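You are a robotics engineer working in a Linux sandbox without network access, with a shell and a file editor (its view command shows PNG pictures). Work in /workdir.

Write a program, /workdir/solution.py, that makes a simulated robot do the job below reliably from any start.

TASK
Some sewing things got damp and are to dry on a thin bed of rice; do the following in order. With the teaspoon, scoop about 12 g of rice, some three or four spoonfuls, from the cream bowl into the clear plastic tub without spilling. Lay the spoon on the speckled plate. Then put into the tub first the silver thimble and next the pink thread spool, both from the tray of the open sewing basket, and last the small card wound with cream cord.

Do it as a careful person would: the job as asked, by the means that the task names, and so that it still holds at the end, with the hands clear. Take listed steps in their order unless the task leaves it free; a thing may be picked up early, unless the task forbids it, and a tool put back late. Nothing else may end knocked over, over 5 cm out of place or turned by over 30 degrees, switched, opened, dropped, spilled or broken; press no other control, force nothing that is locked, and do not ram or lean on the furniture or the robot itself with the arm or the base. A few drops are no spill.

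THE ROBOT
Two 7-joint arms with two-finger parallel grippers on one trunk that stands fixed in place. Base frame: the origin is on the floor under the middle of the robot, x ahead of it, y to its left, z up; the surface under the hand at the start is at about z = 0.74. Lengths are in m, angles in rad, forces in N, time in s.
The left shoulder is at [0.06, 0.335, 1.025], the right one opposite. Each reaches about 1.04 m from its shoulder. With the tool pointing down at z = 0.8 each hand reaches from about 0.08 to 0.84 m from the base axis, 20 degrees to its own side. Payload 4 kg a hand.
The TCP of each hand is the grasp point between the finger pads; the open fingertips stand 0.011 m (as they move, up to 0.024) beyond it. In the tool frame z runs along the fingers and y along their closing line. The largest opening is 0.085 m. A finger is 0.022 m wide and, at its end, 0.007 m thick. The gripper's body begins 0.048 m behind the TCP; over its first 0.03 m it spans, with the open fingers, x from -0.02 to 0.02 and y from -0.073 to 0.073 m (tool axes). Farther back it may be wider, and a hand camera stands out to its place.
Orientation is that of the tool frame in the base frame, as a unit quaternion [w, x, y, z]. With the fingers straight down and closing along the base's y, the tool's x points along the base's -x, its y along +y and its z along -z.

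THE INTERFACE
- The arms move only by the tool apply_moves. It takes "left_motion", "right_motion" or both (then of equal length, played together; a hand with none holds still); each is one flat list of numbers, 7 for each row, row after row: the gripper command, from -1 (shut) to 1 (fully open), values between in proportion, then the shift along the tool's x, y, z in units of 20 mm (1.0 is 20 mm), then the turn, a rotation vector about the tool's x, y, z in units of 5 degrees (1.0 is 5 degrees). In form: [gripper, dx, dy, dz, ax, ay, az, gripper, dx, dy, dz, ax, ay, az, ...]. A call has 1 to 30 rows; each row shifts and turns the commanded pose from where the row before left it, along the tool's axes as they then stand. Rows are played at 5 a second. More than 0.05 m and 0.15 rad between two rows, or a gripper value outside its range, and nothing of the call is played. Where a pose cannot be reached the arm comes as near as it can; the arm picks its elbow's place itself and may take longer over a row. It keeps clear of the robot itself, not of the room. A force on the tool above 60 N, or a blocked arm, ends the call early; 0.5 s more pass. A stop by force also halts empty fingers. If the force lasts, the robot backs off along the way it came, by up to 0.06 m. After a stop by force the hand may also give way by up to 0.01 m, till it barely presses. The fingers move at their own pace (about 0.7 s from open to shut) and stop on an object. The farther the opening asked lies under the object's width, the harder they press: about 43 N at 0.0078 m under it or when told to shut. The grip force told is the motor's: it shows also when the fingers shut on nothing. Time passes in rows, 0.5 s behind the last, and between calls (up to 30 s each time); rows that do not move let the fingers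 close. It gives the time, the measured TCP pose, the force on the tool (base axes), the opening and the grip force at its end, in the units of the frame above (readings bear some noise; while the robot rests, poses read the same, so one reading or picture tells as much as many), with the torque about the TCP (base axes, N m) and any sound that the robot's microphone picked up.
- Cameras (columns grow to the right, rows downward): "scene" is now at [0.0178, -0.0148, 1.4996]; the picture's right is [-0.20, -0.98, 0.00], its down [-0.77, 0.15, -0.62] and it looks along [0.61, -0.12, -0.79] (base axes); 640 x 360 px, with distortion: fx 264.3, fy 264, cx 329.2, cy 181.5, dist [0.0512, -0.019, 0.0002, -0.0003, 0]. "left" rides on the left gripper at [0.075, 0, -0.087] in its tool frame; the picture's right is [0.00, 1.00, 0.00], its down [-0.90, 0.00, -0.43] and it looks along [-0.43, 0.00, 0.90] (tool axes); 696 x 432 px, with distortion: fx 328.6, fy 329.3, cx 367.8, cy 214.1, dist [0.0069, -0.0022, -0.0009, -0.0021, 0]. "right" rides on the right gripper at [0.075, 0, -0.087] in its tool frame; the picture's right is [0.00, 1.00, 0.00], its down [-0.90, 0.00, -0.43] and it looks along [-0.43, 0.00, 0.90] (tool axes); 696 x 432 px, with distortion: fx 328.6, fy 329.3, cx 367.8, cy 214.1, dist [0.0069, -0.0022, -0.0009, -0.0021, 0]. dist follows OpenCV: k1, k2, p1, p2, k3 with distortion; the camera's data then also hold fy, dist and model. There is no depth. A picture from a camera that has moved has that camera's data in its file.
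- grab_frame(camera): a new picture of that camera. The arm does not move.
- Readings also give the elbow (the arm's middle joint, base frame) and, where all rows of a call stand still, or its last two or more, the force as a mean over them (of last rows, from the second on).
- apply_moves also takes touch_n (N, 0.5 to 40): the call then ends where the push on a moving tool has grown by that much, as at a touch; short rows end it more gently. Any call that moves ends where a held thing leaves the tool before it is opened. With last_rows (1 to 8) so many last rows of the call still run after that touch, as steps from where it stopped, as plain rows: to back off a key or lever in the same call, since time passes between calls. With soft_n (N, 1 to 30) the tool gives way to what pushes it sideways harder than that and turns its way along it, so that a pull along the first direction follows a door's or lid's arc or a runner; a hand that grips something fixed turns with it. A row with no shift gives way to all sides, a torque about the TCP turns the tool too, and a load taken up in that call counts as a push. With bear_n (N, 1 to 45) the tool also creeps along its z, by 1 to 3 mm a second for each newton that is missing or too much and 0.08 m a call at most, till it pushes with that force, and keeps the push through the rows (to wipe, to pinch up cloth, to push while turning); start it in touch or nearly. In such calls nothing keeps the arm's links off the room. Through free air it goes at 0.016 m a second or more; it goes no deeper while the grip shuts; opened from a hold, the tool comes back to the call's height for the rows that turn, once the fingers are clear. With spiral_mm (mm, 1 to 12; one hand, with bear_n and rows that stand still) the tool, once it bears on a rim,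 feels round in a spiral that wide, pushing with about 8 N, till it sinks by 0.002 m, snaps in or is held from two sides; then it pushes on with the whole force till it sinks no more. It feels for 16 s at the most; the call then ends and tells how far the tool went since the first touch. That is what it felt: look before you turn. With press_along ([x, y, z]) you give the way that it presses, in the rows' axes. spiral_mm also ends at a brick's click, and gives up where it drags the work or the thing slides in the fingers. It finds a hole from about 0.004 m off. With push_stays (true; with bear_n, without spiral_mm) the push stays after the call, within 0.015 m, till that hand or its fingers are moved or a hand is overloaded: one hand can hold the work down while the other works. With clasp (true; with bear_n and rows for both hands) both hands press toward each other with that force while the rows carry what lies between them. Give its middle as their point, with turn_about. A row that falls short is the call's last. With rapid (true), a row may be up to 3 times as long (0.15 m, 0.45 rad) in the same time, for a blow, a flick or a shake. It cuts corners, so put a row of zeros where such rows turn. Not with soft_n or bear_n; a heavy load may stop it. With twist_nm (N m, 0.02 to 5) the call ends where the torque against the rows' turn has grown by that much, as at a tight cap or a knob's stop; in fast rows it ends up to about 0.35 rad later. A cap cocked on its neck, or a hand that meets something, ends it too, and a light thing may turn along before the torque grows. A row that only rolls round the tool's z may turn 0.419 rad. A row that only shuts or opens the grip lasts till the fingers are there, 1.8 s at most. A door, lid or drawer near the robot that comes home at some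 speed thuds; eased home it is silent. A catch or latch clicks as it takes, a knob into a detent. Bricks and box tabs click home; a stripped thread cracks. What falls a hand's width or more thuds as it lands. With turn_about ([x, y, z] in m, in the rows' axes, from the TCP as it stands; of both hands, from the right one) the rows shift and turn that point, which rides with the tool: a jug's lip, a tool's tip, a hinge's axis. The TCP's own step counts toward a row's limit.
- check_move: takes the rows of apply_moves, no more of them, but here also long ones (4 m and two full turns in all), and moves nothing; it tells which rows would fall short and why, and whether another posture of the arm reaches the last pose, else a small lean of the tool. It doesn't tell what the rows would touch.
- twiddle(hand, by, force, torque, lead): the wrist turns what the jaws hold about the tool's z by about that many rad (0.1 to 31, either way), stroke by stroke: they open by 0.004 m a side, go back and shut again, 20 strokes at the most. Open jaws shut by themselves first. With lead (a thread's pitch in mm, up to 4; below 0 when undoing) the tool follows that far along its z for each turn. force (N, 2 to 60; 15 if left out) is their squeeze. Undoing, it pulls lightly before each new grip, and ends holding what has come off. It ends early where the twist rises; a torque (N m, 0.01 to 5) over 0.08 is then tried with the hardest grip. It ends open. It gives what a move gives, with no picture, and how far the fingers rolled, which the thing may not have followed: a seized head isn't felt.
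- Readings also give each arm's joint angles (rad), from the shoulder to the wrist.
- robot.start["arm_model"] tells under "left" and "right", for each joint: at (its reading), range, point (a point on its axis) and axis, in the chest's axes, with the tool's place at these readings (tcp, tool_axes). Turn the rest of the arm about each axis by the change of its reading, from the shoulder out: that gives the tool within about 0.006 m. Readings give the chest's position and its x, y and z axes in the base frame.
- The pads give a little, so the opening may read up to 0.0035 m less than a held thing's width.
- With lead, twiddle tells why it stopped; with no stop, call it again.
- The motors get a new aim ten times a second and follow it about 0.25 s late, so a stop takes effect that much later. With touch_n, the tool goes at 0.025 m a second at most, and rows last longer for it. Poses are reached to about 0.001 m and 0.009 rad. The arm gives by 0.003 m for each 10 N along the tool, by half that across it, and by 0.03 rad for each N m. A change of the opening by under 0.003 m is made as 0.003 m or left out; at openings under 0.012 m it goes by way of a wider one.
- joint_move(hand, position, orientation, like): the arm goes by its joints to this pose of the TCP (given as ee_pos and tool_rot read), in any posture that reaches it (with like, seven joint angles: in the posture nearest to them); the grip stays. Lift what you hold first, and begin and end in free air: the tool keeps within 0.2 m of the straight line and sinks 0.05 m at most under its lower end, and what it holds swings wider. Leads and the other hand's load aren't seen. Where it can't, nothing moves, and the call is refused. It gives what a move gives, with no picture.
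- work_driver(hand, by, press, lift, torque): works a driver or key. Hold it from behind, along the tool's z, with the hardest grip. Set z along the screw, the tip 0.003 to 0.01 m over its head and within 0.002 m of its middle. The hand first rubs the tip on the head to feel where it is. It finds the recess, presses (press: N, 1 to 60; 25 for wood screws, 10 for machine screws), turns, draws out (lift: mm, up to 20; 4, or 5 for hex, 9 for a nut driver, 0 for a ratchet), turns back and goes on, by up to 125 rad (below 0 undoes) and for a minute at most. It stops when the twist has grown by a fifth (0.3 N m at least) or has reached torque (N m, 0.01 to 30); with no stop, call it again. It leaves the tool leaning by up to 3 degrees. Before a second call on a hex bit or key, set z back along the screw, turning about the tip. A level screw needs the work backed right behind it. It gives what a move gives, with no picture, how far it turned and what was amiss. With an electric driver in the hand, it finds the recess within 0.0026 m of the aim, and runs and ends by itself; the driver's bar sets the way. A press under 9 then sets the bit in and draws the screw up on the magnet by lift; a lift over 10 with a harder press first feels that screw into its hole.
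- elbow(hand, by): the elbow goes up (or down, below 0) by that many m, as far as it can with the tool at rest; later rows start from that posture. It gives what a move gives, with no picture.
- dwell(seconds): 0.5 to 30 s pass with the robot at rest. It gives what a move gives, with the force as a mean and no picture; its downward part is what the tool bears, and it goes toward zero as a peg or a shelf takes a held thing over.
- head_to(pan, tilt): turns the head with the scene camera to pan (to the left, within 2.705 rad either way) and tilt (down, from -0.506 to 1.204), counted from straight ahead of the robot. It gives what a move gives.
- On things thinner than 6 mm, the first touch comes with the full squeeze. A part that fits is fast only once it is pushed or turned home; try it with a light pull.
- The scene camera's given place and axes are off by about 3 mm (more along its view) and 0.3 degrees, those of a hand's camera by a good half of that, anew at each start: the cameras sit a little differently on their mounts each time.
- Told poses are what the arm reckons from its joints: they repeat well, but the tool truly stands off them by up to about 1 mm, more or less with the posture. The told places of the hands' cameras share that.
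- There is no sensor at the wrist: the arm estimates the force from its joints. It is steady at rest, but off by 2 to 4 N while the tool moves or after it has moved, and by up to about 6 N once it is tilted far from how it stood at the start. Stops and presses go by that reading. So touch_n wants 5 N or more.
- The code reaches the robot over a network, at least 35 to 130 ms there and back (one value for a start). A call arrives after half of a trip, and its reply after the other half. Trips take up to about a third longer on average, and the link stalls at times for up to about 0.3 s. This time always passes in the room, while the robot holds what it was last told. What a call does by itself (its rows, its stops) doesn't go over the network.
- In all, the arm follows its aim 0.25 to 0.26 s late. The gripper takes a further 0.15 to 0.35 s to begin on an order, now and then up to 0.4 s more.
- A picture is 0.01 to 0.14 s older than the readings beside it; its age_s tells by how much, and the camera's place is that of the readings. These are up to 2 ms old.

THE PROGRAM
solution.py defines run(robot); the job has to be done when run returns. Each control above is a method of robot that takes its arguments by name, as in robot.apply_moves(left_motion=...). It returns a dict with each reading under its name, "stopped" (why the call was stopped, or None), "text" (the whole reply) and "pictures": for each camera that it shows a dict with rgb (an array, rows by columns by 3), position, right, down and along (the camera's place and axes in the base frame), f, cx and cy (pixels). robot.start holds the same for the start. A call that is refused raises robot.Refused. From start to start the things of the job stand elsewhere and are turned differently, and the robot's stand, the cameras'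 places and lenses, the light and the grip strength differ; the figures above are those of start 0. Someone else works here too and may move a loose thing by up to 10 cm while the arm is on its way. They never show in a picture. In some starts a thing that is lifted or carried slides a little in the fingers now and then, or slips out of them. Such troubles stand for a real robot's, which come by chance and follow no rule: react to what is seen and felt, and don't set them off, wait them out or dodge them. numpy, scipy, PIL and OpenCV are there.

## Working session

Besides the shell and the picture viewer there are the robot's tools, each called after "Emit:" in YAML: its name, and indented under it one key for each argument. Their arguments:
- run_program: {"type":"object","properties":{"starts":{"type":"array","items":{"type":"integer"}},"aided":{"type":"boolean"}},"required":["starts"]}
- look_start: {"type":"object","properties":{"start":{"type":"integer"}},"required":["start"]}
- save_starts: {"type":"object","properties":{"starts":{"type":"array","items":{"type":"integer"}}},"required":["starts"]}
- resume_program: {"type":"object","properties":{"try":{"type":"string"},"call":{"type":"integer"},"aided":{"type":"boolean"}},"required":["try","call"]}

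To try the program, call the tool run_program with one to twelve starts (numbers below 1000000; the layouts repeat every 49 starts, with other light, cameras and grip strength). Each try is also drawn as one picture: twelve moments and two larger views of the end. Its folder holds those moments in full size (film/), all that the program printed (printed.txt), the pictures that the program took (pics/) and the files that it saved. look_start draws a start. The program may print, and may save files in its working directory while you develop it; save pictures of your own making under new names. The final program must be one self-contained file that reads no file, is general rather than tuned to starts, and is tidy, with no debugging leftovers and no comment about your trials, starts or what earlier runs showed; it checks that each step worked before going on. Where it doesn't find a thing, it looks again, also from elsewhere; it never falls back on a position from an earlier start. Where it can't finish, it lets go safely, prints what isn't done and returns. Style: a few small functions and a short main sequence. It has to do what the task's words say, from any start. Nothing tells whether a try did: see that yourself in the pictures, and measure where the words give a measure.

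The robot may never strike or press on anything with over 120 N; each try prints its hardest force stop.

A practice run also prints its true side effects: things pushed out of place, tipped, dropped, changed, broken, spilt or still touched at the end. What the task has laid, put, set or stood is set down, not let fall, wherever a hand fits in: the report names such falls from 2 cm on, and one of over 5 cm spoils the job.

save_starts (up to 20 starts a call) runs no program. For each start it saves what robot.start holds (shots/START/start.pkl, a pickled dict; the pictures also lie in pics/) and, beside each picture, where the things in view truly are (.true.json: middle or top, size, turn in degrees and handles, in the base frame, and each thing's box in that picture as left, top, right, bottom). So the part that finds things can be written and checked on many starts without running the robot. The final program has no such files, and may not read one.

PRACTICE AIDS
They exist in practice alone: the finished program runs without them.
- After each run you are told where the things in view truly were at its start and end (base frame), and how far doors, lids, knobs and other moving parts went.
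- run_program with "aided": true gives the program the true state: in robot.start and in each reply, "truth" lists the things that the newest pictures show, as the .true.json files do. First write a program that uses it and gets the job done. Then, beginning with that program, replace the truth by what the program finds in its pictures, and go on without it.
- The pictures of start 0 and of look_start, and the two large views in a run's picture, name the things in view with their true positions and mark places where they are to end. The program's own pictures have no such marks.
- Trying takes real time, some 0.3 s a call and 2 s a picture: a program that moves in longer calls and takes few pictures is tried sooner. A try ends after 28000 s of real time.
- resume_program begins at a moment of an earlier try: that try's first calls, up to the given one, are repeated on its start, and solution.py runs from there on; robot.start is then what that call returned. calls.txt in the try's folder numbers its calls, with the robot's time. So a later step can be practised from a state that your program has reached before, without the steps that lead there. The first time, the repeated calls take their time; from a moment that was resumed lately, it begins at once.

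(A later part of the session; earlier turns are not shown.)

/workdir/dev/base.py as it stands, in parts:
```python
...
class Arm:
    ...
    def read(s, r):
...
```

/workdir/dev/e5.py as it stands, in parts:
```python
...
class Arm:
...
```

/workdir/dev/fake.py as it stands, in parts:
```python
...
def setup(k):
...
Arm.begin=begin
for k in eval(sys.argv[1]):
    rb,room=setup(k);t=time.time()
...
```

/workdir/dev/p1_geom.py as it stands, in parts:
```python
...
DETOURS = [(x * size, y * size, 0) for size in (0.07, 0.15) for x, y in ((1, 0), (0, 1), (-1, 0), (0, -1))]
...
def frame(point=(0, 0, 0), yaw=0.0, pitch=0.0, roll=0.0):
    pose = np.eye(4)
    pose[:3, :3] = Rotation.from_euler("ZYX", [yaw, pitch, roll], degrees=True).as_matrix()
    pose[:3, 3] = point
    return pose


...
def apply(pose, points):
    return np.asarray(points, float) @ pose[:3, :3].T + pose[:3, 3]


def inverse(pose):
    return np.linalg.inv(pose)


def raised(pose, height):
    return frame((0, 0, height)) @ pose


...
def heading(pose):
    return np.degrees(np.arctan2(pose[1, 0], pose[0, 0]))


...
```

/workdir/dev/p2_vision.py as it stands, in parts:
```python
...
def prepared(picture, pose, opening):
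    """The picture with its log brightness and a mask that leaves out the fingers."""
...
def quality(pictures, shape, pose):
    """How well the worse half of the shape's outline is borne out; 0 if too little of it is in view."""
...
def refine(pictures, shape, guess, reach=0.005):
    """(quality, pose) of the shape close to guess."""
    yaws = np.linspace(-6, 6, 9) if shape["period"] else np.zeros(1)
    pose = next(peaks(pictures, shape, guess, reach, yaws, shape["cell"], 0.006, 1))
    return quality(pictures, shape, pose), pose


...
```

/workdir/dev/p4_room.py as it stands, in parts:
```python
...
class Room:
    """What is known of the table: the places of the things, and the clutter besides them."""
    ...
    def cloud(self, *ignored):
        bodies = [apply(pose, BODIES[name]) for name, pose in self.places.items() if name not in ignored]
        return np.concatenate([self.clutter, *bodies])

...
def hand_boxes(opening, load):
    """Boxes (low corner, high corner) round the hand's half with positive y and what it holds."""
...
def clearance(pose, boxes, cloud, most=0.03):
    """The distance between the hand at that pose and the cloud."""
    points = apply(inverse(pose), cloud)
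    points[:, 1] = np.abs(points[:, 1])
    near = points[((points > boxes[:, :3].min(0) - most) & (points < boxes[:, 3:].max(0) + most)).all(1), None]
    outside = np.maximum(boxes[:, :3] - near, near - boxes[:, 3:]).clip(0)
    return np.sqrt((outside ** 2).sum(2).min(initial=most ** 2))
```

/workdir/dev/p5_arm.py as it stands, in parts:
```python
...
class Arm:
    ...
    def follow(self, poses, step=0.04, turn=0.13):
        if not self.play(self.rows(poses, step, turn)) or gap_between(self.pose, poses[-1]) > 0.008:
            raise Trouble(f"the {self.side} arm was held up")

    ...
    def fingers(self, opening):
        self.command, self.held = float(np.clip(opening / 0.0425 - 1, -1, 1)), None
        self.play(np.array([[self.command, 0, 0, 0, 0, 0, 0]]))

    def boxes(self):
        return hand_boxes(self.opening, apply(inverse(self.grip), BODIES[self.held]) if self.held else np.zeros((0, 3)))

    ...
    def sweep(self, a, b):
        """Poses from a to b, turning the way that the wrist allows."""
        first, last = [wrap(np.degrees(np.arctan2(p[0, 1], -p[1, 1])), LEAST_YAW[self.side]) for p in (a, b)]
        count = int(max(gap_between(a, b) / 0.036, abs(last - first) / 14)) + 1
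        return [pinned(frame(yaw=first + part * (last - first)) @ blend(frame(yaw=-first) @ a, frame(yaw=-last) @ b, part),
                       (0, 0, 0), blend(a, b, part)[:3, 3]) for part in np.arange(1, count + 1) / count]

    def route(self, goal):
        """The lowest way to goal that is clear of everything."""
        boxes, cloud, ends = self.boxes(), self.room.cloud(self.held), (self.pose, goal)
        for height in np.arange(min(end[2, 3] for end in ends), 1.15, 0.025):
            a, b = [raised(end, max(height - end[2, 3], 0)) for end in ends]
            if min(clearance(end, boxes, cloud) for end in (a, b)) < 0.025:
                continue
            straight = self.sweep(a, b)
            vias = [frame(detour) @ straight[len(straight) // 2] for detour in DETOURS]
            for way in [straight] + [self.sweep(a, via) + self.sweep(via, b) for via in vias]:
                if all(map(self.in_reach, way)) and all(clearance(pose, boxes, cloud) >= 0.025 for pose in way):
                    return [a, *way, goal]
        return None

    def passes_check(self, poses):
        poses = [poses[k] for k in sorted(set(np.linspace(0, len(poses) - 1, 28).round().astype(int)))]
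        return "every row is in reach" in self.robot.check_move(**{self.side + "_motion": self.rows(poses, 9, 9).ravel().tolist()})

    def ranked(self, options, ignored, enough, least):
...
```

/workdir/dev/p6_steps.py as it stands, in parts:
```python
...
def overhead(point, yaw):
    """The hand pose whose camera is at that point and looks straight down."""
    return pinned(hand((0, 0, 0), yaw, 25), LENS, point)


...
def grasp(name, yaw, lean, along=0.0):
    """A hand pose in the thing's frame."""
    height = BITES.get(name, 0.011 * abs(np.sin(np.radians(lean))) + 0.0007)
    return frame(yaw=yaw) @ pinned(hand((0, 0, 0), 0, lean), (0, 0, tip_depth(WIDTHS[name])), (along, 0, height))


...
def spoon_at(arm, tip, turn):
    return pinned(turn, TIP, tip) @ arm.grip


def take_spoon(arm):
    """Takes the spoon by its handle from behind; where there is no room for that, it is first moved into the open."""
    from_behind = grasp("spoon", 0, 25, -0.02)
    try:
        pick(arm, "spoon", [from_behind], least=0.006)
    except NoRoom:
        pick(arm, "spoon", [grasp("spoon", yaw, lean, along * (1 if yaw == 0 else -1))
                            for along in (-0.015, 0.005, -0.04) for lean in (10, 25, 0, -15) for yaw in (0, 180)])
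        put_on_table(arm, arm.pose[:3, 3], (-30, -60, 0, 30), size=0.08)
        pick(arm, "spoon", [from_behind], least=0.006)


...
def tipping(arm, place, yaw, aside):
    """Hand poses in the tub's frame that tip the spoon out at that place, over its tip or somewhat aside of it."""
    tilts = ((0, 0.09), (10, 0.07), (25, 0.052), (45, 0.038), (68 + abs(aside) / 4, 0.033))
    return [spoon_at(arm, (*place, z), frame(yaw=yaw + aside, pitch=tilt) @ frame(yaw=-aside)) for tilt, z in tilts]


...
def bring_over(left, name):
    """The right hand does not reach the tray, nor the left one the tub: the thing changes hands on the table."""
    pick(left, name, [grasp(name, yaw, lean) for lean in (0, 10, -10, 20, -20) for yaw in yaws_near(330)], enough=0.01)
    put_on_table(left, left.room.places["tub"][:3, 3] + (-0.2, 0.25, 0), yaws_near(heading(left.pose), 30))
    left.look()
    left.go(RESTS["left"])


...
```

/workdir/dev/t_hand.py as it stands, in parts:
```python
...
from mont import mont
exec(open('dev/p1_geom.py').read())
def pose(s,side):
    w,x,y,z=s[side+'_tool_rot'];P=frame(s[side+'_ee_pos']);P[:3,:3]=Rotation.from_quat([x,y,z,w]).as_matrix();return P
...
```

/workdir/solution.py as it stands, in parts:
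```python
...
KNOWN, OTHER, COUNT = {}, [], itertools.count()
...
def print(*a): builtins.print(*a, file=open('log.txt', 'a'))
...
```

```bash
cd /workdir && (OMP_NUM_THREADS=1 python dev/fake.py "range(0,49,2)" > /tmp/f0.txt & OMP_NUM_THREADS=1 python dev/fake.py "range(1,49,2)" > /tmp/f1.txt; wait); cat /tmp/f0.txt /tmp/f1.txt | sort -n | sed -E 's/ [0-9]+c [0-9]+p//; s/(pour[^ ]*).*pour[^ ]* /\1 /; s/ l20//g' | cut -c1-190
```

```text
0 [ 0.59 -0.2 ] 261s cpu2 rspo y-86 l25 ^12 ^12 pour(-44,-24) ^13 ^14 lthi y-90 l0 ^24 rthi y-90 ^13 lspo y0 l10 ^20 rspo y0 ^13 rcar y17 ^12
1 [ 0.59 -0.15] 257s cpu2 rspo y-23 l25 ^12 ^12 pour(-44,-24) ^13 ^14 lthi y-90 l-9 ^22 rthi y-75 ^13 lspo y0 l10 ^25 rspo y0 ^13 rcar y13 ^12
2 [ 0.64 -0.2 ] 270s cpu2 rspo y65 l9 ^11 rspo y-29 l24 ^15 ^12 pour(75,24) ^13 ^14 lthi y-105 l-10 ^17 rthi y-105 ^13 lspo y0 ^17 rspo y0 ^13 rcar y-70 l19 ^12
3 [ 0.59 -0.2 ] 275s cpu2 rspo y17 l10 ^7 rspo y-29 l24 ^15 ^12 pour(-44,-24) ^13 ^14 lthi y-90 l0 ^24 rthi y-90 l19 ^13 lspo y0 l10 ^20 rspo y0 ^13 rcar y-14 ^12
4 [ 0.59 -0.2 ] 259s cpu7 rspo y-1 l25 ^12 ^12 pour(-44,-24) ^13 ^14 lthi y-90 l0 ^22 rthi y59 ^13 lspo y0 l10 ^20 rspo y0 ^13 rcar y-75 l19 ^12
5 [ 0.64 -0.2 ] 255s cpu8 rspo y-70 l25 ^20 ^12 pour(74,24) ^13 ^14 lthi y-105 l-10 ^22 rthi y134 ^13 lspo y0 ^22 rspo y0 ^13 rcar y-11 ^12
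6 [ 0.54 -0.2 ] 279s cpu2 rspo y108 l10 ^7 rspo y-29 l25 ^12 ^12 pour(-75,0) ^13 ^14 lthi y-90 l0 ^24 rthi y-90 l19 ^13 lspo y0 l0 ^20 rspo y0 ^13 rcar y-34 ^12
7 [ 0.59 -0.15] 274s cpu3 rspo y59 l10 ^7 rspo y-29 l25 ^15 ^12 pour(-44,-24) ^13 ^14 lthi y-90 l-9 ^27 rthi y-60 l19 ^13 lspo y0 l10 ^17 rspo y0 ^13 rcar y36 ^12
8 [ 0.64 -0.15] 251s cpu2 rspo y11 l25 ^15 ^12 pour(-30,-44) ^13 ^14 lthi y75 ^17 rthi y59 ^13 lspo y0 ^17 rspo y0 ^13 rcar y-9 ^13
9 [ 0.59 -0.2 ] 263s cpu8 rspo y-77 l24 ^20 ^12 pour(-44,-24) ^13 ^14 lthi y-90 l0 ^22 rthi y59 ^13 lspo y0 l10 ^20 rspo y0 ^13 rcar y79 ^12
10 [ 0.64 -0.2 ] 149s cpu8 rspo y-98 l24 ^12 ^12 pour(75,24) ^13 ^14 lthi y-105 l-10 !!! the left hand has no room
11 [ 0.59 -0.2 ] 277s cpu2 rspo y60 l10 ^7 rspo y-29 l25 ^12 ^12 pour(-44,-24) ^13 ^14 lthi y-90 l0 ^17 rthi y-90 ^13 lspo y0 l10 ^17 rspo y0 ^13 rcar y38 ^12
12 [ 0.64 -0.2 ] 250s cpu2 rspo y-143 l25 ^12 ^12 pour(74,24) ^13 ^14 lthi y-105 l-10 ^17 rthi y-90 l19 ^13 lspo y0 ^17 rspo y0 ^13 rcar y110 ^12
13 [ 0.59 -0.15] 283s cpu4 rspo y-118 l25 ^11 rspo y0 l25 ^15 ^12 pour(-44,-24) ^13 ^14 lthi y-90 l-9 ^27 rthi y-60 ^13 lspo y0 l10 ^17 rspo y0 ^13 rcar y83 ^12
14 [ 0.59 -0.2 ] 260s cpu2 rspo y-151 l25 ^12 ^12 pour(-44,-24) ^13 ^14 lthi y-90 l0 ^17 rthi y-90 ^13 lspo y0 l10 ^17 rspo y0 ^13 rcar y-7 l19 ^12
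15 [ 0.54 -0.15] 265s cpu2 rspo y-165 l25 ^12 ^12 pour(-30,-24) ^13 ^14 lthi y-90 l-9 ^22 rthi y-90 ^13 lspo y0 l0 ^17 rspo y0 ^13 rcar y62 ^12
16 [ 0.59 -0.2 ] 259s cpu2 rspo y-40 l24 ^15 ^12 pour(-44,-24) ^13 ^14 lthi y-90 l0 ^22 rthi y-90 ^13 lspo y0 l10 ^22 rspo y0 ^13 rcar y-67 ^12
17 [ 0.64 -0.2 ] 255s cpu2 rspo y15 l25 ^15 ^12 pour(75,24) ^13 ^14 lthi y-105 l-10 ^17 rthi y-75 ^13 lspo y0 ^17 rspo y0 ^13 rcar y-142 ^13
18 [ 0.54 -0.2 ] 10s cpu0 !!! the right hand has no room
19 [ 0.59 -0.2 ] 182s cpu7 rspo y-9 l10 ^11 rspo y-29 l24 ^12 ^12 pour(-44,-24) ^13 ^14 lthi y-90 l0 !!! the left hand has no room
20 [ 0.64 -0.15] 284s cpu3 rspo y-83 l25 ^11 rspo y0 l25 ^15 ^12 pour(-30,-44) ^13 ^14 lthi y75 ^27 rthi y30 ^13 lspo y0 ^19 rspo y0 ^13 rcar y24 ^12
21 [ 0.59 -0.2 ] 262s cpu2 rspo y-117 l25 ^12 ^12 pour(-44,-24) ^13 ^14 lthi y-90 l0 ^17 rthi y-90 ^13 lspo y0 l10 ^17 rspo y0 ^13 rcar y4 ^12
22 [ 0.54 -0.15] 269s cpu2 rspo y-11 l25 ^12 ^12 pour(-30,-24) ^13 ^14 lthi y-90 l-9 ^17 rthi y-90 ^13 lspo y0 l0 ^17 rspo y0 ^13 rcar y110 ^12
23 [ 0.54 -0.2 ] 280s cpu2 rspo y-4 l10 ^7 rspo y-29 l24 ^15 ^12 pour(-75,0) ^13 ^14 lthi y-90 l0 ^17 rthi y-90 ^13 lspo y0 l0 ^17 rspo y0 ^13 rcar y-62 ^12
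24 [ 0.54 -0.2 ] 262s cpu2 rspo y-20 l25 ^15 ^12 pour(-75,0) ^13 ^14 lthi y-90 l0 ^17 rthi y-90 ^13 lspo y0 l0 ^17 rspo y0 ^13 rcar y-7 l19 ^12
25 [ 0.64 -0.2 ] 160s cpu8 rspo y45 l10 ^7 rspo y-29 l24 ^15 ^12 pour(75,24) ^13 ^14 lthi y-105 l-10 !!! the left hand has no room
26 [ 0.59 -0.2 ] 263s cpu2 rspo y-91 l24 ^20 ^12 pour(-44,-24) ^13 ^14 lthi y-90 l0 ^24 rthi y-90 ^13 lspo y0 l10 ^20 rspo y0 ^13 rcar y-7 ^12
27 [ 0.59 -0.2 ] 260s cpu2 rspo y-134 l24 ^12 ^12 pour(-44,-24) ^13 ^14 lthi y-90 l0 ^17 rthi y-90 ^13 lspo y0 l10 ^17 rspo y0 ^13 rcar y-12 ^12
28 [ 0.59 -0.2 ] 279s cpu8 rspo y178 l9 ^9 rspo y-29 l24 ^12 ^12 pour(-44,-24) ^13 ^14 lthi y-90 l0 ^22 rthi y59 ^13 lspo y0 l10 ^20 rspo y0 ^13 rcar y15 ^12
29 [ 0.54 -0.2 ] 305s cpu2 rspo y-99 l9 ^11 rspo y-29 l25 ^15 ^12 pour(-75,0) ^13 ^14 lthi y-90 l0 ^22 rthi y-90 ^13 lspo y0 l0 ^22 rspo y0 ^13 rcar y34 ^12
30 [ 0.64 -0.15] 257s cpu3 rspo y-139 l25 ^12 ^12 pour(-30,-44) ^13 ^14 lthi y75 ^27 rthi y30 ^13 lspo y0 ^19 rspo y0 ^13 rcar y45 ^12
31 [ 0.54 -0.2 ] 282s cpu2 rspo y-173 l10 ^9 rspo y-29 l25 ^15 ^12 pour(-75,0) ^13 ^14 lthi y-90 l0 ^22 rthi y-90 l19 ^13 lspo y0 l0 ^20 rspo y0 ^13 rcar y13 ^12
32 [ 0.59 -0.15] 275s cpu3 rspo y93 l25 ^19 rspo y-29 l25 ^15 ^12 pour(-44,-24) ^13 ^14 lthi y-90 l-9 ^27 rthi y-60 ^13 lspo y0 l10 ^17 rspo y0 ^13 rcar y43 ^12
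33 [ 0.64 -0.2 ] 269s cpu2 rspo y40 l10 ^7 rspo y-29 l24 ^12 ^12 pour(75,24) ^13 ^14 lthi y-105 l-10 ^17 rthi y-75 ^13 lspo y0 ^17 rspo y0 ^13 rcar y176 ^12
34 [ 0.64 -0.2 ] 261s cpu1 rspo y35 l10 ^7 rspo y-29 l25 ^12 ^12 pour(74,24) ^13 ^14 lthi y-105 l-10 ^17 rthi y-75 ^13 lspo y0 ^17 rspo y0 ^13 rcar y11 l19 ^12
35 [ 0.59 -0.15] 278s cpu3 rspo y-135 l10 ^7 rspo y-29 l24 ^15 ^12 pour(-44,-24) ^13 ^14 lthi y-90 l-9 ^27 rthi y-60 ^13 lspo y0 l10 ^17 rspo y0 ^13 rcar y-18 ^12
36 [ 0.59 -0.2 ] 156s cpu7 rspo y176 l24 ^12 ^12 pour(-44,-24) ^13 ^14 lthi y-90 l0 !!! the left hand has no room
37 [ 0.64 -0.2 ] 273s cpu2 rspo y-159 l24 ^11 rspo y-29 l24 ^12 ^12 pour(75,24) ^13 ^14 lthi y-105 l-10 ^17 rthi y-90 ^13 lspo y0 ^17 rspo y0 ^13 rcar y-73 l19 ^12
38 [ 0.64 -0.2 ] 161s cpu8 rspo y71 l10 ^11 rspo y-29 l25 ^15 ^12 pour(75,24) ^13 ^14 lthi y-105 l-10 !!! the left hand has no room
39 [ 0.64 -0.2 ] 145s cpu7 rspo y-61 l25 ^12 ^12 pour(75,24) ^13 ^14 lthi y-105 l-10 !!! the left hand has no room
40 [ 0.59 -0.2 ] 277s cpu2 rspo y85 l10 ^7 rspo y-29 l25 ^12 ^12 pour(-44,-24) ^13 ^14 lthi y-90 l0 ^24 rthi y-90 ^13 lspo y0 l10 ^20 rspo y0 ^13 rcar y41 ^12
41 [ 0.54 -0.15] 252s cpu2 rspo y170 l24 ^12 ^12 pour(-30,-24) ^13 ^14 lthi y-90 l-9 ^22 rthi y-75 ^13 lspo y0 l0 ^25 rspo y0 ^13 rcar y-12 ^12
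42 [ 0.59 -0.2 ] 264s cpu2 rspo y-101 l24 ^20 ^12 pour(-44,-24) ^13 ^14 lthi y-90 l0 ^24 rthi y-90 l19 ^13 lspo y0 l10 ^20 rspo y0 ^13 rcar y-55 l19 ^12
43 [ 0.59 -0.2 ] 259s cpu2 rspo y175 l24 ^12 ^12 pour(-44,-24) ^13 ^14 lthi y-90 l0 ^17 rthi y-90 ^13 lspo y0 l10 ^20 rspo y0 ^13 rcar y-75 l19 ^12
44 [ 0.59 -0.15] 274s cpu2 rspo y118 l10 ^7 rspo y-29 l24 ^12 ^12 pour(-44,-24) ^13 ^14 lthi y-90 l-9 ^17 rthi y-75 ^13 lspo y0 l10 ^17 rspo y0 ^13 rcar y-21 ^12
45 [ 0.59 -0.15] 272s cpu2 rspo y-106 l25 ^12 ^12 pour(-44,-24) ^13 ^14 lthi y-90 l-9 ^19 rthi y-75 ^13 lspo y0 l10 ^17 rspo y0 ^13 rcar y-160 ^12
46 [ 0.54 -0.2 ] 272s cpu2 rspo y-174 l25 ^15 ^12 pour(-75,0) ^13 ^14 lthi y-90 l0 ^19 rthi y-90 ^13 lspo y0 l0 ^22 rspo y0 ^13 rcar y-12 ^12
47 [ 0.59 -0.2 ] 270s cpu2 rspo y-167 l25 ^12 ^12 pour(-44,-24) ^13 ^14 lthi y-90 l0 ^17 rthi y-90 ^13 lspo y0 l10 ^17 rspo y0 ^13 rcar y-151 ^12
48 [ 0.64 -0.2 ] 250s cpu2 rspo y-23 l25 ^15 ^12 pour(75,24) ^13 ^14 lthi y-105 l-10 ^17 rthi y-75 ^13 lspo y0 ^17 rspo y0 ^13 rcar y-97 l19 ^12
```

```bash
cd /workdir && sed -i 's/^for k in eval(sys.argv\[1\]):/for k in eval(sys.argv[1]) if len(sys.argv)>1 else []:/' dev/fake.py && cat > dev/t8.py <<'E'
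exec(open('dev/fake.py').read())
for k in (0,1,2,6,8,15):
    rb,room=setup(k);R=Arm(rb,'right',room);R.opening=.008;R.held='spoon'
    for lean,along in ((25,-.02),(15,-.02),(10,-.02),(10,-.035),(0,-.02)):
        R.grip=grasp('spoon',0,lean,along)
        T=room.places['tub'];B=room.places['bowl'];bx=R.boxes();cl=room.cloud('spoon')
        out=[]
        for aside in (0,-25,25,-45,45,-65,65):
            ok=[]
            for yaw in range(-105,240,15):
                sp=[]
                for place in ((0,-.025),(0,.02),(0,0)):
                    o=[T@p for p in tipping(R,place,yaw,aside)]
                    sp.append(min(clearance(p,bx,cl) for p in o) if all(map(R.in_reach,o)) else -1)
                if min(sp)>.004: ok.append('%d(%d)'%(yaw,min(sp)*1000))
            if ok: out.append('a%d: '%aside+' '.join(ok))
        hb=hand_boxes(.008,np.zeros((0,3)));sc=[]
        for yaw in range(-105,240,15):
            o=[B@frame(yaw=yaw)@spoon_at(R,(x,0,z),frame(pitch=p)) for x,z,p in STROKE]
            if all(map(R.in_reach,o)): sc.append((yaw,int(1000*min(clearance(p,hb,cl) for p in o))))
        print(B[:2,3],lean,along,' | '.join(out[:3])[:150],'   scoop',max(c for y,c in sc),[y for y,c in sc if c>8][:1],[y for y,c in sc if c>8][-1:],len([y for y,c in sc if c>8]))
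rb,room=setup(18);print({n:(p[:2,3],int(heading(p))) for n,p in room.places.items()})
E
python dev/t8.py
```

```text
[ 0.59 -0.2 ] 25 -0.02 a-25: -60(19) -45(15) | a25: 75(17) | a-45: -60(12) -45(9) -30(8)    scoop 6 [] [] 0
[ 0.59 -0.2 ] 15 -0.02 a-25: -60(19) | a25: 90(13) | a-45: -30(8)    scoop 5 [] [] 0
[ 0.59 -0.2 ] 10 -0.02 a-25: -60(19) | a-45: -30(8)    scoop 4 [] [] 0
[ 0.59 -0.2 ] 10 -0.035 a-25: -60(19) | a25: 90(8) | a-45: -60(8) -45(6) -30(8)    scoop 6 [] [] 0
[ 0.59 -0.2 ] 0 -0.02     scoop 3 [] [] 0
[ 0.59 -0.15] 25 -0.02 a-25: -45(15) | a25: 75(17) 90(13) | a-45: -45(9) -30(8) -15(5)    scoop 6 [] [] 0
[ 0.59 -0.15] 15 -0.02 a25: 90(13) | a-45: -30(8) | a45: 75(5) 90(5)    scoop 5 [] [] 0
[ 0.59 -0.15] 10 -0.02 a-45: -30(8)    scoop 4 [] [] 0
[ 0.59 -0.15] 10 -0.035 a-45: -45(6) -30(8) | a45: 75(7)    scoop 6 [] [] 0
[ 0.59 -0.15] 0 -0.02     scoop 3 [] [] 0
[ 0.64 -0.2 ] 25 -0.02 a-45: -45(9) -30(8) | a45: 60(9) 75(9)    scoop 6 [] [] 0
[ 0.64 -0.2 ] 15 -0.02     scoop 5 [] [] 0
[ 0.64 -0.2 ] 10 -0.02     scoop 4 [] [] 0
[ 0.64 -0.2 ] 10 -0.035 a-45: -45(6)    scoop 6 [] [] 0
[ 0.64 -0.2 ] 0 -0.02     scoop 3 [] [] 0
[ 0.54 -0.2 ] 25 -0.02 a-25: -60(19) -45(15) -30(14) | a25: 60(19) 75(17) 90(13) | a-45: -60(12) -45(9) -30(8) -15(5)    scoop 6 [] [] 0
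[ 0.54 -0.2 ] 15 -0.02 a0: 105(18) | a-25: -75(19) -60(19) -45(15) | a25: 90(13) 105(11)    scoop 5 [] [] 0
[ 0.54 -0.2 ] 10 -0.02 a-25: -75(19) -60(19) -45(15) | a25: 105(11) | a-45: -30(8)    scoop 4 [] [] 0
[ 0.54 -0.2 ] 10 -0.035 a-25: -75(19) -60(19) -45(15) | a25: 90(8) 105(11) | a-45: -75(6) -60(8) -45(6) -30(8)    scoop 6 [] [] 0
[ 0.54 -0.2 ] 0 -0.02 a-25: -75(6) -60(10) | a25: 105(10) | a-45: -30(5)    scoop 3 [] [] 0
[ 0.64 -0.15] 25 -0.02 a-45: -45(9) -30(8) | a45: 60(9) 75(9)    scoop 6 [] [] 0
[ 0.64 -0.15] 15 -0.02     scoop 5 [] [] 0
[ 0.64 -0.15] 10 -0.02     scoop 4 [] [] 0
[ 0.64 -0.15] 10 -0.035     scoop 6 [] [] 0
[ 0.64 -0.15] 0 -0.02     scoop 3 [] [] 0
[ 0.54 -0.15] 25 -0.02 a-25: -60(19) -45(15) -30(14) | a25: 75(17) 90(13) | a-45: -60(12) -45(9) -30(8) -15(5)    scoop 6 [] [] 0
[ 0.54 -0.15] 15 -0.02 a-25: -60(19) -45(15) | a25: 90(13) 105(11) | a-45: -30(8) -15(4)    scoop 5 [] [] 0
[ 0.54 -0.15] 10 -0.02 a-25: -60(19) -45(15) | a25: 105(11) | a-45: -30(8)    scoop 4 [] [] 0
[ 0.54 -0.15] 10 -0.035 a-25: -60(19) -45(15) | a25: 90(8) 105(11) | a-45: -60(8) -45(6) -30(8)    scoop 6 [] [] 0
[ 0.54 -0.15] 0 -0.02 a-25: -75(6) -60(10) | a25: 105(10) | a-45: -30(5)    scoop 3 [] [] 0
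{'bowl': (array([ 0.54, -0.2 ]), 0), 'tub': (array([ 0.72, -0.18]), 0), 'glass': (array([ 0.355, -0.178]), 0), 'tray': (array([0.64 , 0.319]), 0), 'thimble': (array([0.675, 0.375]), 0), 'spool': (array([0.735, 0.35 ]), 0), 'plate': (array([ 0.35 , -0.483]), 0), 'spoon': (array([ 0.331, -0.106]), 179), 'card': (array([ 0.418, -0.006]), 88)}
```

```bash
cd /workdir && python - <<'E'
import re
s=open('dev/p1_geom.py').read()
s=re.sub(r"DETOURS = .*\n","DETOURS = [(size * np.cos(a), size * np.sin(a), 0) for size in (0.07, 0.14, 0.22) for a in np.arange(8) * np.pi / 4]\n",s)
open('dev/p1_geom.py','w').write(s)
s=open('dev/p5_arm.py').read()
a=s.index("        boxes, cloud, ends = self.boxes()");b=s.index("    def passes_check")
s=s[:a]+'''        boxes, cloud, ends = self.boxes(), self.room.cloud(self.held), (self.pose, goal)

        def clear(poses):
            return all(map(self.in_reach, poses)) and all(clearance(pose, boxes, cloud) >= 0.025 for pose in poses)

        for height in np.arange(min(end[2, 3] for end in ends), 1.15, 0.025):
            a, b = [raised(end, max(height - end[2, 3], 0)) for end in ends]
            if min(clearance(end, boxes, cloud) for end in (a, b)) >= 0.025:
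                straight = self.sweep(a, b)
                vias = (frame(detour) @ straight[len(straight) // 2] for detour in DETOURS)
                for way in itertools.chain([straight], (self.sweep(a, via) + self.sweep(via, b) for via in vias if clear([via]))):
                    if clear(way[2::4]) and clear(way):
                        return [a, *way, goal]
        return None

'''+s[b:]
open('dev/p5_arm.py','w').write(s)
s=open('dev/p6_steps.py').read()
s=s.replace("for along in (-0.015, 0.005, -0.04) for lean in (10, 25, 0, -15) for yaw in (0, 180)])","for along in (-0.015, 0.005, -0.035, -0.052) for lean in (10, 25, 0, -15, 35) for yaw in (0, 180)])")
s=s.replace('''left.room.places["tub"][:3, 3] + (-0.2, 0.25, 0)''','''np.array([0.46, 0.08])''')
open('dev/p6_steps.py','w').write(s)
E
cat > dev/hook.py <<'E'


# ======== practice hook
import pickle, traceback, time as _time
NAMES={'bowl':'cereal bowl','tub':'notions tub','plate':'plate','glass':'drinking glass','spoon':'teaspoon','card':'card of piping cord','spool':'thread spool','thimble':'thimble','tray':'notions tray'}
KNOWN={};COUNT=itertools.count();CLOCK=[0.0];LOG=open('log.txt','w')
def log(*a):
    print('%6.1f'%CLOCK[0],*a,file=LOG,flush=True)
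def mm(v): return '('+' '.join('%.0f'%(1000*x) for x in v)+')'
OTHER=[]
def learn(truth):
    for t in truth or []:
        k=t['name']
        if k not in NAMES.values() and k not in('starch can','steam iron','elastic roll'): continue
        if k=='thread spool':
            if not OTHER or any(np.linalg.norm(np.array(t['centre'])-o)<0.015 for o in OTHER): continue
        old=KNOWN.get(k);KNOWN[k]=t
        held=[NAMES[a.held] for a in ARMS if a.held]
        if old and k not in held and (np.linalg.norm(np.array(t['centre'])-old['centre'])>0.003 or abs(old.get('tilt',0)-t.get('tilt',0))>5):
            log('MOVED',k,mm(old['centre']),'->',mm(t['centre']),'yaw',t.get('yaw'),'tilt',t.get('tilt'))
        if k in('cereal bowl','notions tub','drinking glass') and not OTHER:
            off=np.array(t['centre'])-{'cereal bowl':(.59,-.2,0),'notions tub':(.77,-.18,0),'drinking glass':(.405,-.178,0)}[k];off[2]=0
            OTHER[:]=[off+(.65,.275,.825),off+(.605,.362,.825)]
ARMS=[]
_init=Arm.__init__
def __init__(s,*a): ARMS.append(s);_init(s,*a)
Arm.__init__=__init__
_note=Arm.note
def note(s,r):
    _note(s,r);CLOCK[0]=r['time']
    extra=[l[:90] for l in r['text'].split('\n') if l.startswith(('heard','stopped','the ')) ]
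    log('  ',s.side[0],mm(s.pose[:3,3]),'yaw %.0f'%heading(s.pose),'gap',s.opening,'elb',mm(r[s.side+'_elbow']),'q',np.round(r[s.side+'_joint angles'],1).tolist(),extra or '')
Arm.note=note
import sys as _sys
def look(s):
    r=s.robot.grab_frame(camera=s.side);pic=r['pictures'][s.side];learn(r.get('truth'))
    f=_sys._getframe(1);tag=f.f_code.co_name.replace('<listcomp>','l')+'_'+str(f.f_locals.get('name',''));n=next(COUNT)
    pickle.dump(dict(pic=pic,truth=r.get('truth'),known=dict(KNOWN),pose=s.pose,opening=s.opening,tag=tag,places=dict(s.room.places),held=s.held,grip=s.grip),open('v%02d_%s.pkl'%(n,tag),'wb'))
    t=KNOWN.get(NAMES.get(s.held))
    if t:
        S=s.pose@inverse(s.grip);want=apply(S,(0,0,{'spoon':.007,'thimble':.0105,'spool':.015,'card':.015}[s.held]))
        log('INHAND',n,s.held,'off',mm((t['centre']-want)@S[:3,:3]),'tilt',t.get('tilt'),'vs %.0f'%np.degrees(np.arccos(min(1,S[2,2]))))
    return prepared(pic,s.pose,s.opening)
Arm.look=look
def err(room,name):
    t=KNOWN.get(NAMES[name])
    if not t or name not in room.places: return ''
    p=room.places[name];per=SHAPES[name]['period']
    return mm(p[:2,3]-t['centre'][:2])+(' %.0f'%((heading(p)-t['yaw']+(90 if name in('tub','tray') else 0)+per/2)%per-per/2) if per else '')
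_confirm,_find=Room.confirm,Room.find
def confirm(s,name,pictures):
    fit=refine(pictures,SHAPES[name],s.places[name],.008)[0];ok=_confirm(s,name,pictures);log('CONFIRM',name,ok,'%.2f'%fit,err(s,name));return ok
def find(s,name,pictures,*a):
    t=_time.process_time();ok=_find(s,name,pictures,*a);log('FIND',name,ok,'%.2f'%quality(pictures,SHAPES[name],s.places[name]) if ok else '',err(s,name),'cpu %.0f'%(_time.process_time()-t));return ok
Room.confirm,Room.find=confirm,find
_check=Arm.passes_check
def passes_check(s,p):
    ok=_check(s,p)
    if not ok: log('CHECKFAIL',mm(p[-1][:3,3]),'%.0f'%heading(p[-1]))
    return ok
Arm.passes_check=passes_check
def traced(name):
    f=globals()[name]
    def g(*a,**k):
        log('>>',name,*[x for x in a if isinstance(x,(str,int))])
        try: r=f(*a,**k)
        except Trouble as e: log('TROUBLE',name,e);raise
        if isinstance(r,(float,bool)): log('<<',name,r)
        return r
    globals()[name]=g
for _n in ('survey','look_for','pick','set_down','scoop','pour','rice_in_tub','lay_spoon','put_in_tub'): traced(_n)
def print(*a,file=None,**k):
    import builtins
    if file is None: log('PRINT',*a)
    else: builtins.print(*a,file=file,**k)
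_run=run
def run(robot):
    learn(robot.start.get('truth'));learn(robot.start.get('truth'))
    try: _run(robot);log('END')
    except Exception as e:
        log('EXC',traceback.format_exc()[-500:])
        for a in ARMS:
            if a.command<0:
                try:
                    a.held=None;a.look();a.fingers(.085);a.follow(a.sweep(a.pose,overhead((*a.pose[:2,3],1.15),heading(a.pose))));a.look()
                except Exception as e: log('EXC2',e)
E
cat > tools/build.sh <<'E'
cd /workdir; cat dev/p[0-9]_*.py "$@" > solution.py; python -m py_compile solution.py && wc -l solution.py
E
(OMP_NUM_THREADS=1 python dev/fake.py "[10,18,19,25]" > /tmp/f0.txt & OMP_NUM_THREADS=1 python dev/fake.py "[7,36,38,39,30]" > /tmp/f1.txt; wait); cat /tmp/f0.txt /tmp/f1.txt | sort -n | sed -E 's/ [0-9]+c [0-9]+p//; s/(pour[^ ]*).*pour[^ ]* /\1 /; s/ l20//g' | cut -c1-190; sh tools/build.sh dev/hook.py
```

```text
7 [ 0.59 -0.15] 289s cpu2 rspo y59 l10 ^7 rspo y-29 l24 ^12 ^12 pour(-44,-24) ^13 ^14 lthi y-90 l-9 ^17 rthi y-120 ^13 lspo y0 l10 ^17 rspo y0 ^13 rcar y36 ^12
10 [ 0.64 -0.2 ] 263s cpu2 rspo y-98 l25 ^12 ^12 pour(75,24) ^13 ^14 lthi y-105 l-10 ^17 rthi y-120 ^13 lspo y0 ^17 rspo y0 ^13 rcar y11 ^12
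18 [ 0.54 -0.2 ] 287s cpu1 rspo y179 l35 ^19 rspo y-29 l24 ^12 ^12 pour(-75,0) ^13 ^14 lthi y-90 l0 ^17 rthi y-90 ^13 lspo y0 l0 ^17 rspo y0 ^13 rcar y88 ^12
19 [ 0.59 -0.2 ] 282s cpu2 rspo y-9 l10 ^11 rspo y-29 l24 ^12 ^12 pour(-44,-24) ^13 ^14 lthi y-90 l0 ^17 rthi y-90 l19 ^13 lspo y0 l10 ^17 rspo y0 ^13 rcar y34 ^12
25 [ 0.64 -0.2 ] 274s cpu2 rspo y45 l10 ^7 rspo y-29 l24 ^12 ^12 pour(75,24) ^13 ^14 lthi y-105 l-10 ^17 rthi y-120 ^13 lspo y0 ^17 rspo y30 ^13 rcar y-55 ^12
30 [ 0.64 -0.15] 259s cpu2 rspo y-139 l25 ^12 ^12 pour(-30,-44) ^13 ^14 lthi y75 ^17 rthi y59 ^13 lspo y0 ^17 rspo y0 ^13 rcar y45 ^12
36 [ 0.59 -0.2 ] 258s cpu1 rspo y176 l24 ^12 ^12 pour(-44,-24) ^13 ^14 lthi y-90 l0 ^17 rthi y-90 ^13 lspo y0 l10 ^17 rspo y0 ^13 rcar y70 ^12
38 [ 0.64 -0.2 ] 264s cpu2 rspo y71 l10 ^11 rspo y-29 l25 ^12 ^12 pour(75,24) ^13 ^14 lthi y-105 l-10 ^17 rthi y-90 ^13 lspo y0 ^17 rspo y0 ^13 rcar y-65 ^12
39 [ 0.64 -0.2 ] 261s cpu2 rspo y-61 l25 ^12 ^12 pour(75,24) ^13 ^14 lthi y-105 l-10 ^17 rthi y-120 ^13 lspo y0 ^17 rspo y0 ^13 rcar y20 ^12
819 solution.py
```

Emit:
run_program:
  starts: [1,17,18,20]
  aided: true

```text
start 1: the program ran to its end; ended at 438 s after 329 calls; force stops 0; side effects: none; picture: runs/012_start1/film.png
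truly, at the start (base frame, m): teaspoon middle [0.446, 0.014, 0.747], turned -23.0 degrees; cereal bowl middle [0.59, -0.15, 0.774], turned 90.0 degrees; notions tub middle [0.77, -0.13, 0.765], turned 90.0 degrees; plate middle [0.564, -0.477, 0.753], turned -80.0 degrees; thread spool middle [0.785, 0.4, 0.825], turned 90.0 degrees; card of piping cord middle [0.427, 0.122, 0.755], turned -167.0 degrees; drinking glass middle [0.405, -0.128, 0.814], turned 90.0 degrees; starch can cap middle [0.498, 0.392, 0.864], turned 100.0 degrees; steam iron middle [0.66, 0.219, 0.863], turned -81.0 degrees; starch can middle [0.498, 0.392, 0.803], turned 100.0 degrees; steam iron cord middle [0.428, 0.322, 0.749]; thread spool middle [0.65, 0.325, 0.825], turned 90.0 degrees; thread spool middle [0.605, 0.412, 0.825], turned 90.0 degrees; notions tray middle [0.69, 0.369, 0.821], turned 90.0 degrees; steam iron plug middle [0.33, 0.557, 0.875], turned 0.0 degrees
truly, at the end (base frame, m): teaspoon middle [0.552, -0.451, 0.759], turned -60.0 degrees; cereal bowl middle [0.59, -0.15, 0.774], turned 90.0 degrees; notions tub middle [0.769, -0.126, 0.765], turned 90.0 degrees; plate middle [0.564, -0.477, 0.753], turned -80.0 degrees; thimble middle [0.745, -0.084, 0.756], turned 124.0 degrees; thread spool middle [0.792, -0.09, 0.76], turned 101.0 degrees; card of piping cord middle [0.77, -0.143, 0.764], turned 177.0 degrees; starch can cap middle [0.498, 0.392, 0.864], turned 100.0 degrees; sewing basket lid middle [0.69, 0.511, 0.914], turned to 108.0 degrees (shut 0.0, open 108.0); thread spool middle [0.65, 0.325, 0.825], turned 90.0 degrees; thread spool middle [0.605, 0.412, 0.825], turned 90.0 degrees; steam iron middle [0.66, 0.219, 0.863], turned -81.0 degrees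; notions tray middle [0.69, 0.369, 0.821], turned 90.0 degrees; starch can middle [0.498, 0.392, 0.803], turned 100.0 degrees; elastic roll middle [0.765, 0.322, 0.824], turned 90.0 degrees; drinking glass middle [0.405, -0.128, 0.814], turned 90.0 degrees
truly, parts that move: sewing basket lid turns from 0 (shut) to 108 (open) degrees: 108 at the start, 108 to 108 on the way, 108 at the end; steam iron heat dial turns from 0 (shut) to 270 (open) degrees: 0 at the start, 0 to 0 on the way, 0 at the end; basket handle turns from -116 (shut) to 116 (open) degrees: 116 at the start, 116 to 116 on the way, 116 at the end

start 17: the program ran to its end; ended at 332 s after 211 calls; force stops 0; side effects: none; picture: runs/012_start17/film.png
truly, at the start (base frame, m): teaspoon middle [0.363, 0.03, 0.747], turned 16.0 degrees; cereal bowl middle [0.64, -0.2, 0.774], turned 90.0 degrees; notions tub middle [0.82, -0.18, 0.765], turned 90.0 degrees; plate middle [0.546, -0.557, 0.753], turned 167.0 degrees; thimble middle [0.775, 0.375, 0.82], turned 90.0 degrees; thread spool middle [0.835, 0.35, 0.825], turned 90.0 degrees; card of piping cord middle [0.567, -0.062, 0.755], turned -142.0 degrees; drinking glass middle [0.455, -0.178, 0.814], turned 90.0 degrees; starch can cap middle [0.548, 0.342, 0.864], turned 100.0 degrees; steam iron middle [0.71, 0.169, 0.863], turned -81.0 degrees; starch can middle [0.548, 0.342, 0.803], turned 100.0 degrees; steam iron cord middle [0.478, 0.272, 0.749]; steam iron plug middle [0.38, 0.507, 0.875], turned 0.0 degrees; thread spool middle [0.7, 0.275, 0.825], turned 90.0 degrees; thread spool middle [0.655, 0.362, 0.825], turned 90.0 degrees; notions tray middle [0.74, 0.319, 0.821], turned 90.0 degrees
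truly, at the end (base frame, m): teaspoon middle [0.549, -0.555, 0.754], turned 89.0 degrees; cereal bowl middle [0.64, -0.2, 0.774], turned 90.0 degrees; notions tub middle [0.819, -0.185, 0.765], turned 91.0 degrees; plate middle [0.546, -0.557, 0.753], turned 167.0 degrees; thread spool middle [0.843, -0.155, 0.761], turned 89.0 degrees; card of piping cord middle [0.819, -0.204, 0.764], turned -2.0 degrees; starch can cap middle [0.548, 0.342, 0.864], turned 100.0 degrees; sewing basket lid middle [0.74, 0.461, 0.914], turned to 108.0 degrees (shut 0.0, open 108.0); thread spool middle [0.655, 0.362, 0.825], turned 90.0 degrees; drinking glass middle [0.455, -0.178, 0.814], turned 90.0 degrees; thread spool middle [0.7, 0.275, 0.825], turned 90.0 degrees; starch can middle [0.548, 0.342, 0.803], turned 100.0 degrees; notions tray middle [0.74, 0.319, 0.821], turned 90.0 degrees; steam iron middle [0.71, 0.169, 0.863], turned -81.0 degrees; steam iron plug middle [0.38, 0.507, 0.875], turned 0.0 degrees; sewing basket middle [0.74, 0.319, 0.784], turned 90.0 degrees
truly, parts that move: sewing basket lid turns from 0 (shut) to 108 (open) degrees: 108 at the start, 108 to 108 on the way, 108 at the end; steam iron heat dial turns from 0 (shut) to 270 (open) degrees: 0 at the start, 0 to 0 on the way, 0 at the end; basket handle turns from -116 (shut) to 116 (open) degrees: 116 at the start, 116 to 116 on the way, 116 at the end

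start 18: the program ran to its end; ended at 21 s after 27 calls; force stops 0; side effects: none; picture: runs/012_start18/film.png
truly, at the start (base frame, m): teaspoon middle [0.331, -0.106, 0.747], turned 179.0 degrees; cereal bowl middle [0.54, -0.2, 0.774], turned 90.0 degrees; notions tub middle [0.72, -0.18, 0.765], turned 90.0 degrees; plate middle [0.35, -0.483, 0.753], turned 167.0 degrees; thimble middle [0.675, 0.375, 0.82], turned 90.0 degrees; thread spool middle [0.735, 0.35, 0.825], turned 90.0 degrees; card of piping cord middle [0.418, -0.006, 0.755], turned 88.0 degrees; starch can cap middle [0.448, 0.342, 0.864], turned 100.0 degrees; steam iron middle [0.61, 0.168, 0.863], turned -81.0 degrees; thread spool middle [0.6, 0.275, 0.825], turned 90.0 degrees; drinking glass middle [0.355, -0.178, 0.814], turned 90.0 degrees; starch can middle [0.448, 0.342, 0.803], turned 100.0 degrees; thread spool middle [0.555, 0.362, 0.825], turned 90.0 degrees; steam iron cord middle [0.378, 0.272, 0.749]; notions tray middle [0.64, 0.319, 0.821], turned 90.0 degrees; sewing basket lid middle [0.64, 0.46, 0.914], turned to 108.0 degrees (shut 0.0, open 108.0)
truly, at the end (base frame, m): teaspoon middle [0.331, -0.106, 0.747], turned 179.0 degrees; cereal bowl middle [0.54, -0.2, 0.774], turned 90.0 degrees; notions tub middle [0.72, -0.18, 0.765], turned 90.0 degrees; plate middle [0.35, -0.483, 0.753], turned 167.0 degrees; thimble middle [0.675, 0.375, 0.82], turned 90.0 degrees; thread spool middle [0.735, 0.35, 0.825], turned 90.0 degrees; card of piping cord middle [0.418, -0.006, 0.755], turned 88.0 degrees; sewing basket lid middle [0.64, 0.46, 0.914], turned to 108.0 degrees (shut 0.0, open 108.0); starch can cap middle [0.448, 0.342, 0.864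], turned 100.0 degrees; thread spool middle [0.555, 0.362, 0.825], turned 90.0 degrees; thread spool middle [0.6, 0.275, 0.825], turned 90.0 degrees; notions tray middle [0.64, 0.319, 0.821], turned 90.0 degrees; elastic roll middle [0.715, 0.272, 0.824], turned 90.0 degrees; steam iron middle [0.61, 0.168, 0.863], turned -81.0 degrees; sewing basket middle [0.64, 0.319, 0.784], turned 90.0 degrees; basket handle middle [0.64, 0.409, 0.772], turned to 116.0 degrees (shut -116.0, open 116.0)
truly, parts that move: sewing basket lid turns from 0 (shut) to 108 (open) degrees: 108 at the start, 108 to 108 on the way, 108 at the end; steam iron heat dial turns from 0 (shut) to 270 (open) degrees: 0 at the start, 0 to 0 on the way, 0 at the end; basket handle turns from -116 (shut) to 116 (open) degrees: 116 at the start, 116 to 116 on the way, 116 at the end

start 20: the program ran to its end; ended at 101 s after 83 calls; force stops 0; side effects: none; picture: runs/012_start20/film.png
truly, at the start (base frame, m): teaspoon middle [0.356, -0.082, 0.747], turned 97.0 degrees; cereal bowl middle [0.64, -0.15, 0.774], turned 90.0 degrees; notions tub middle [0.82, -0.13, 0.765], turned 90.0 degrees; plate middle [0.413, -0.5, 0.753], turned -86.0 degrees; thread spool middle [0.835, 0.4, 0.825], turned 90.0 degrees; card of piping cord middle [0.529, 0.102, 0.755], turned -156.0 degrees; starch can cap middle [0.548, 0.392, 0.864], turned 100.0 degrees; drinking glass middle [0.455, -0.128, 0.814], turned 90.0 degrees; steam iron middle [0.71, 0.219, 0.863], turned -81.0 degrees; starch can middle [0.548, 0.392, 0.803], turned 100.0 degrees; steam iron cord middle [0.478, 0.322, 0.749]; thread spool middle [0.7, 0.325, 0.825], turned 90.0 degrees; thread spool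 middle [0.655, 0.412, 0.825], turned 90.0 degrees; notions tray middle [0.74, 0.369, 0.821], turned 90.0 degrees; steam iron plug middle [0.38, 0.557, 0.875], turned 0.0 degrees; sewing basket middle [0.74, 0.369, 0.784], turned 90.0 degrees
truly, at the end (base frame, m): teaspoon middle [0.356, -0.082, 0.747], turned 97.0 degrees; cereal bowl middle [0.64, -0.15, 0.774], turned 90.0 degrees; notions tub middle [0.82, -0.13, 0.765], turned 90.0 degrees; plate middle [0.413, -0.5, 0.753], turned -86.0 degrees; thimble middle [0.775, 0.425, 0.82], turned 90.0 degrees; thread spool middle [0.835, 0.4, 0.825], turned 90.0 degrees; card of piping cord middle [0.529, 0.102, 0.755], turned -156.0 degrees; starch can cap middle [0.548, 0.392, 0.864], turned 100.0 degrees; sewing basket lid middle [0.74, 0.511, 0.914], turned to 108.0 degrees (shut 0.0, open 108.0); thread spool middle [0.655, 0.412, 0.825], turned 90.0 degrees; thread spool middle [0.7, 0.325, 0.825], turned 90.0 degrees; steam iron middle [0.71, 0.219, 0.863], turned -81.0 degrees; starch can middle [0.548, 0.392, 0.803], turned 100.0 degrees; notions tray middle [0.74, 0.369, 0.821], turned 90.0 degrees; elastic roll middle [0.815, 0.322, 0.824], turned 90.0 degrees; sewing basket middle [0.74, 0.369, 0.784], turned 90.0 degrees
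truly, parts that move: sewing basket lid turns from 0 (shut) to 108 (open) degrees: 108 at the start, 108 to 108 on the way, 108 at the end; steam iron heat dial turns from 0 (shut) to 270 (open) degrees: 0 at the start, 0 to 0 on the way, 0 at the end
```

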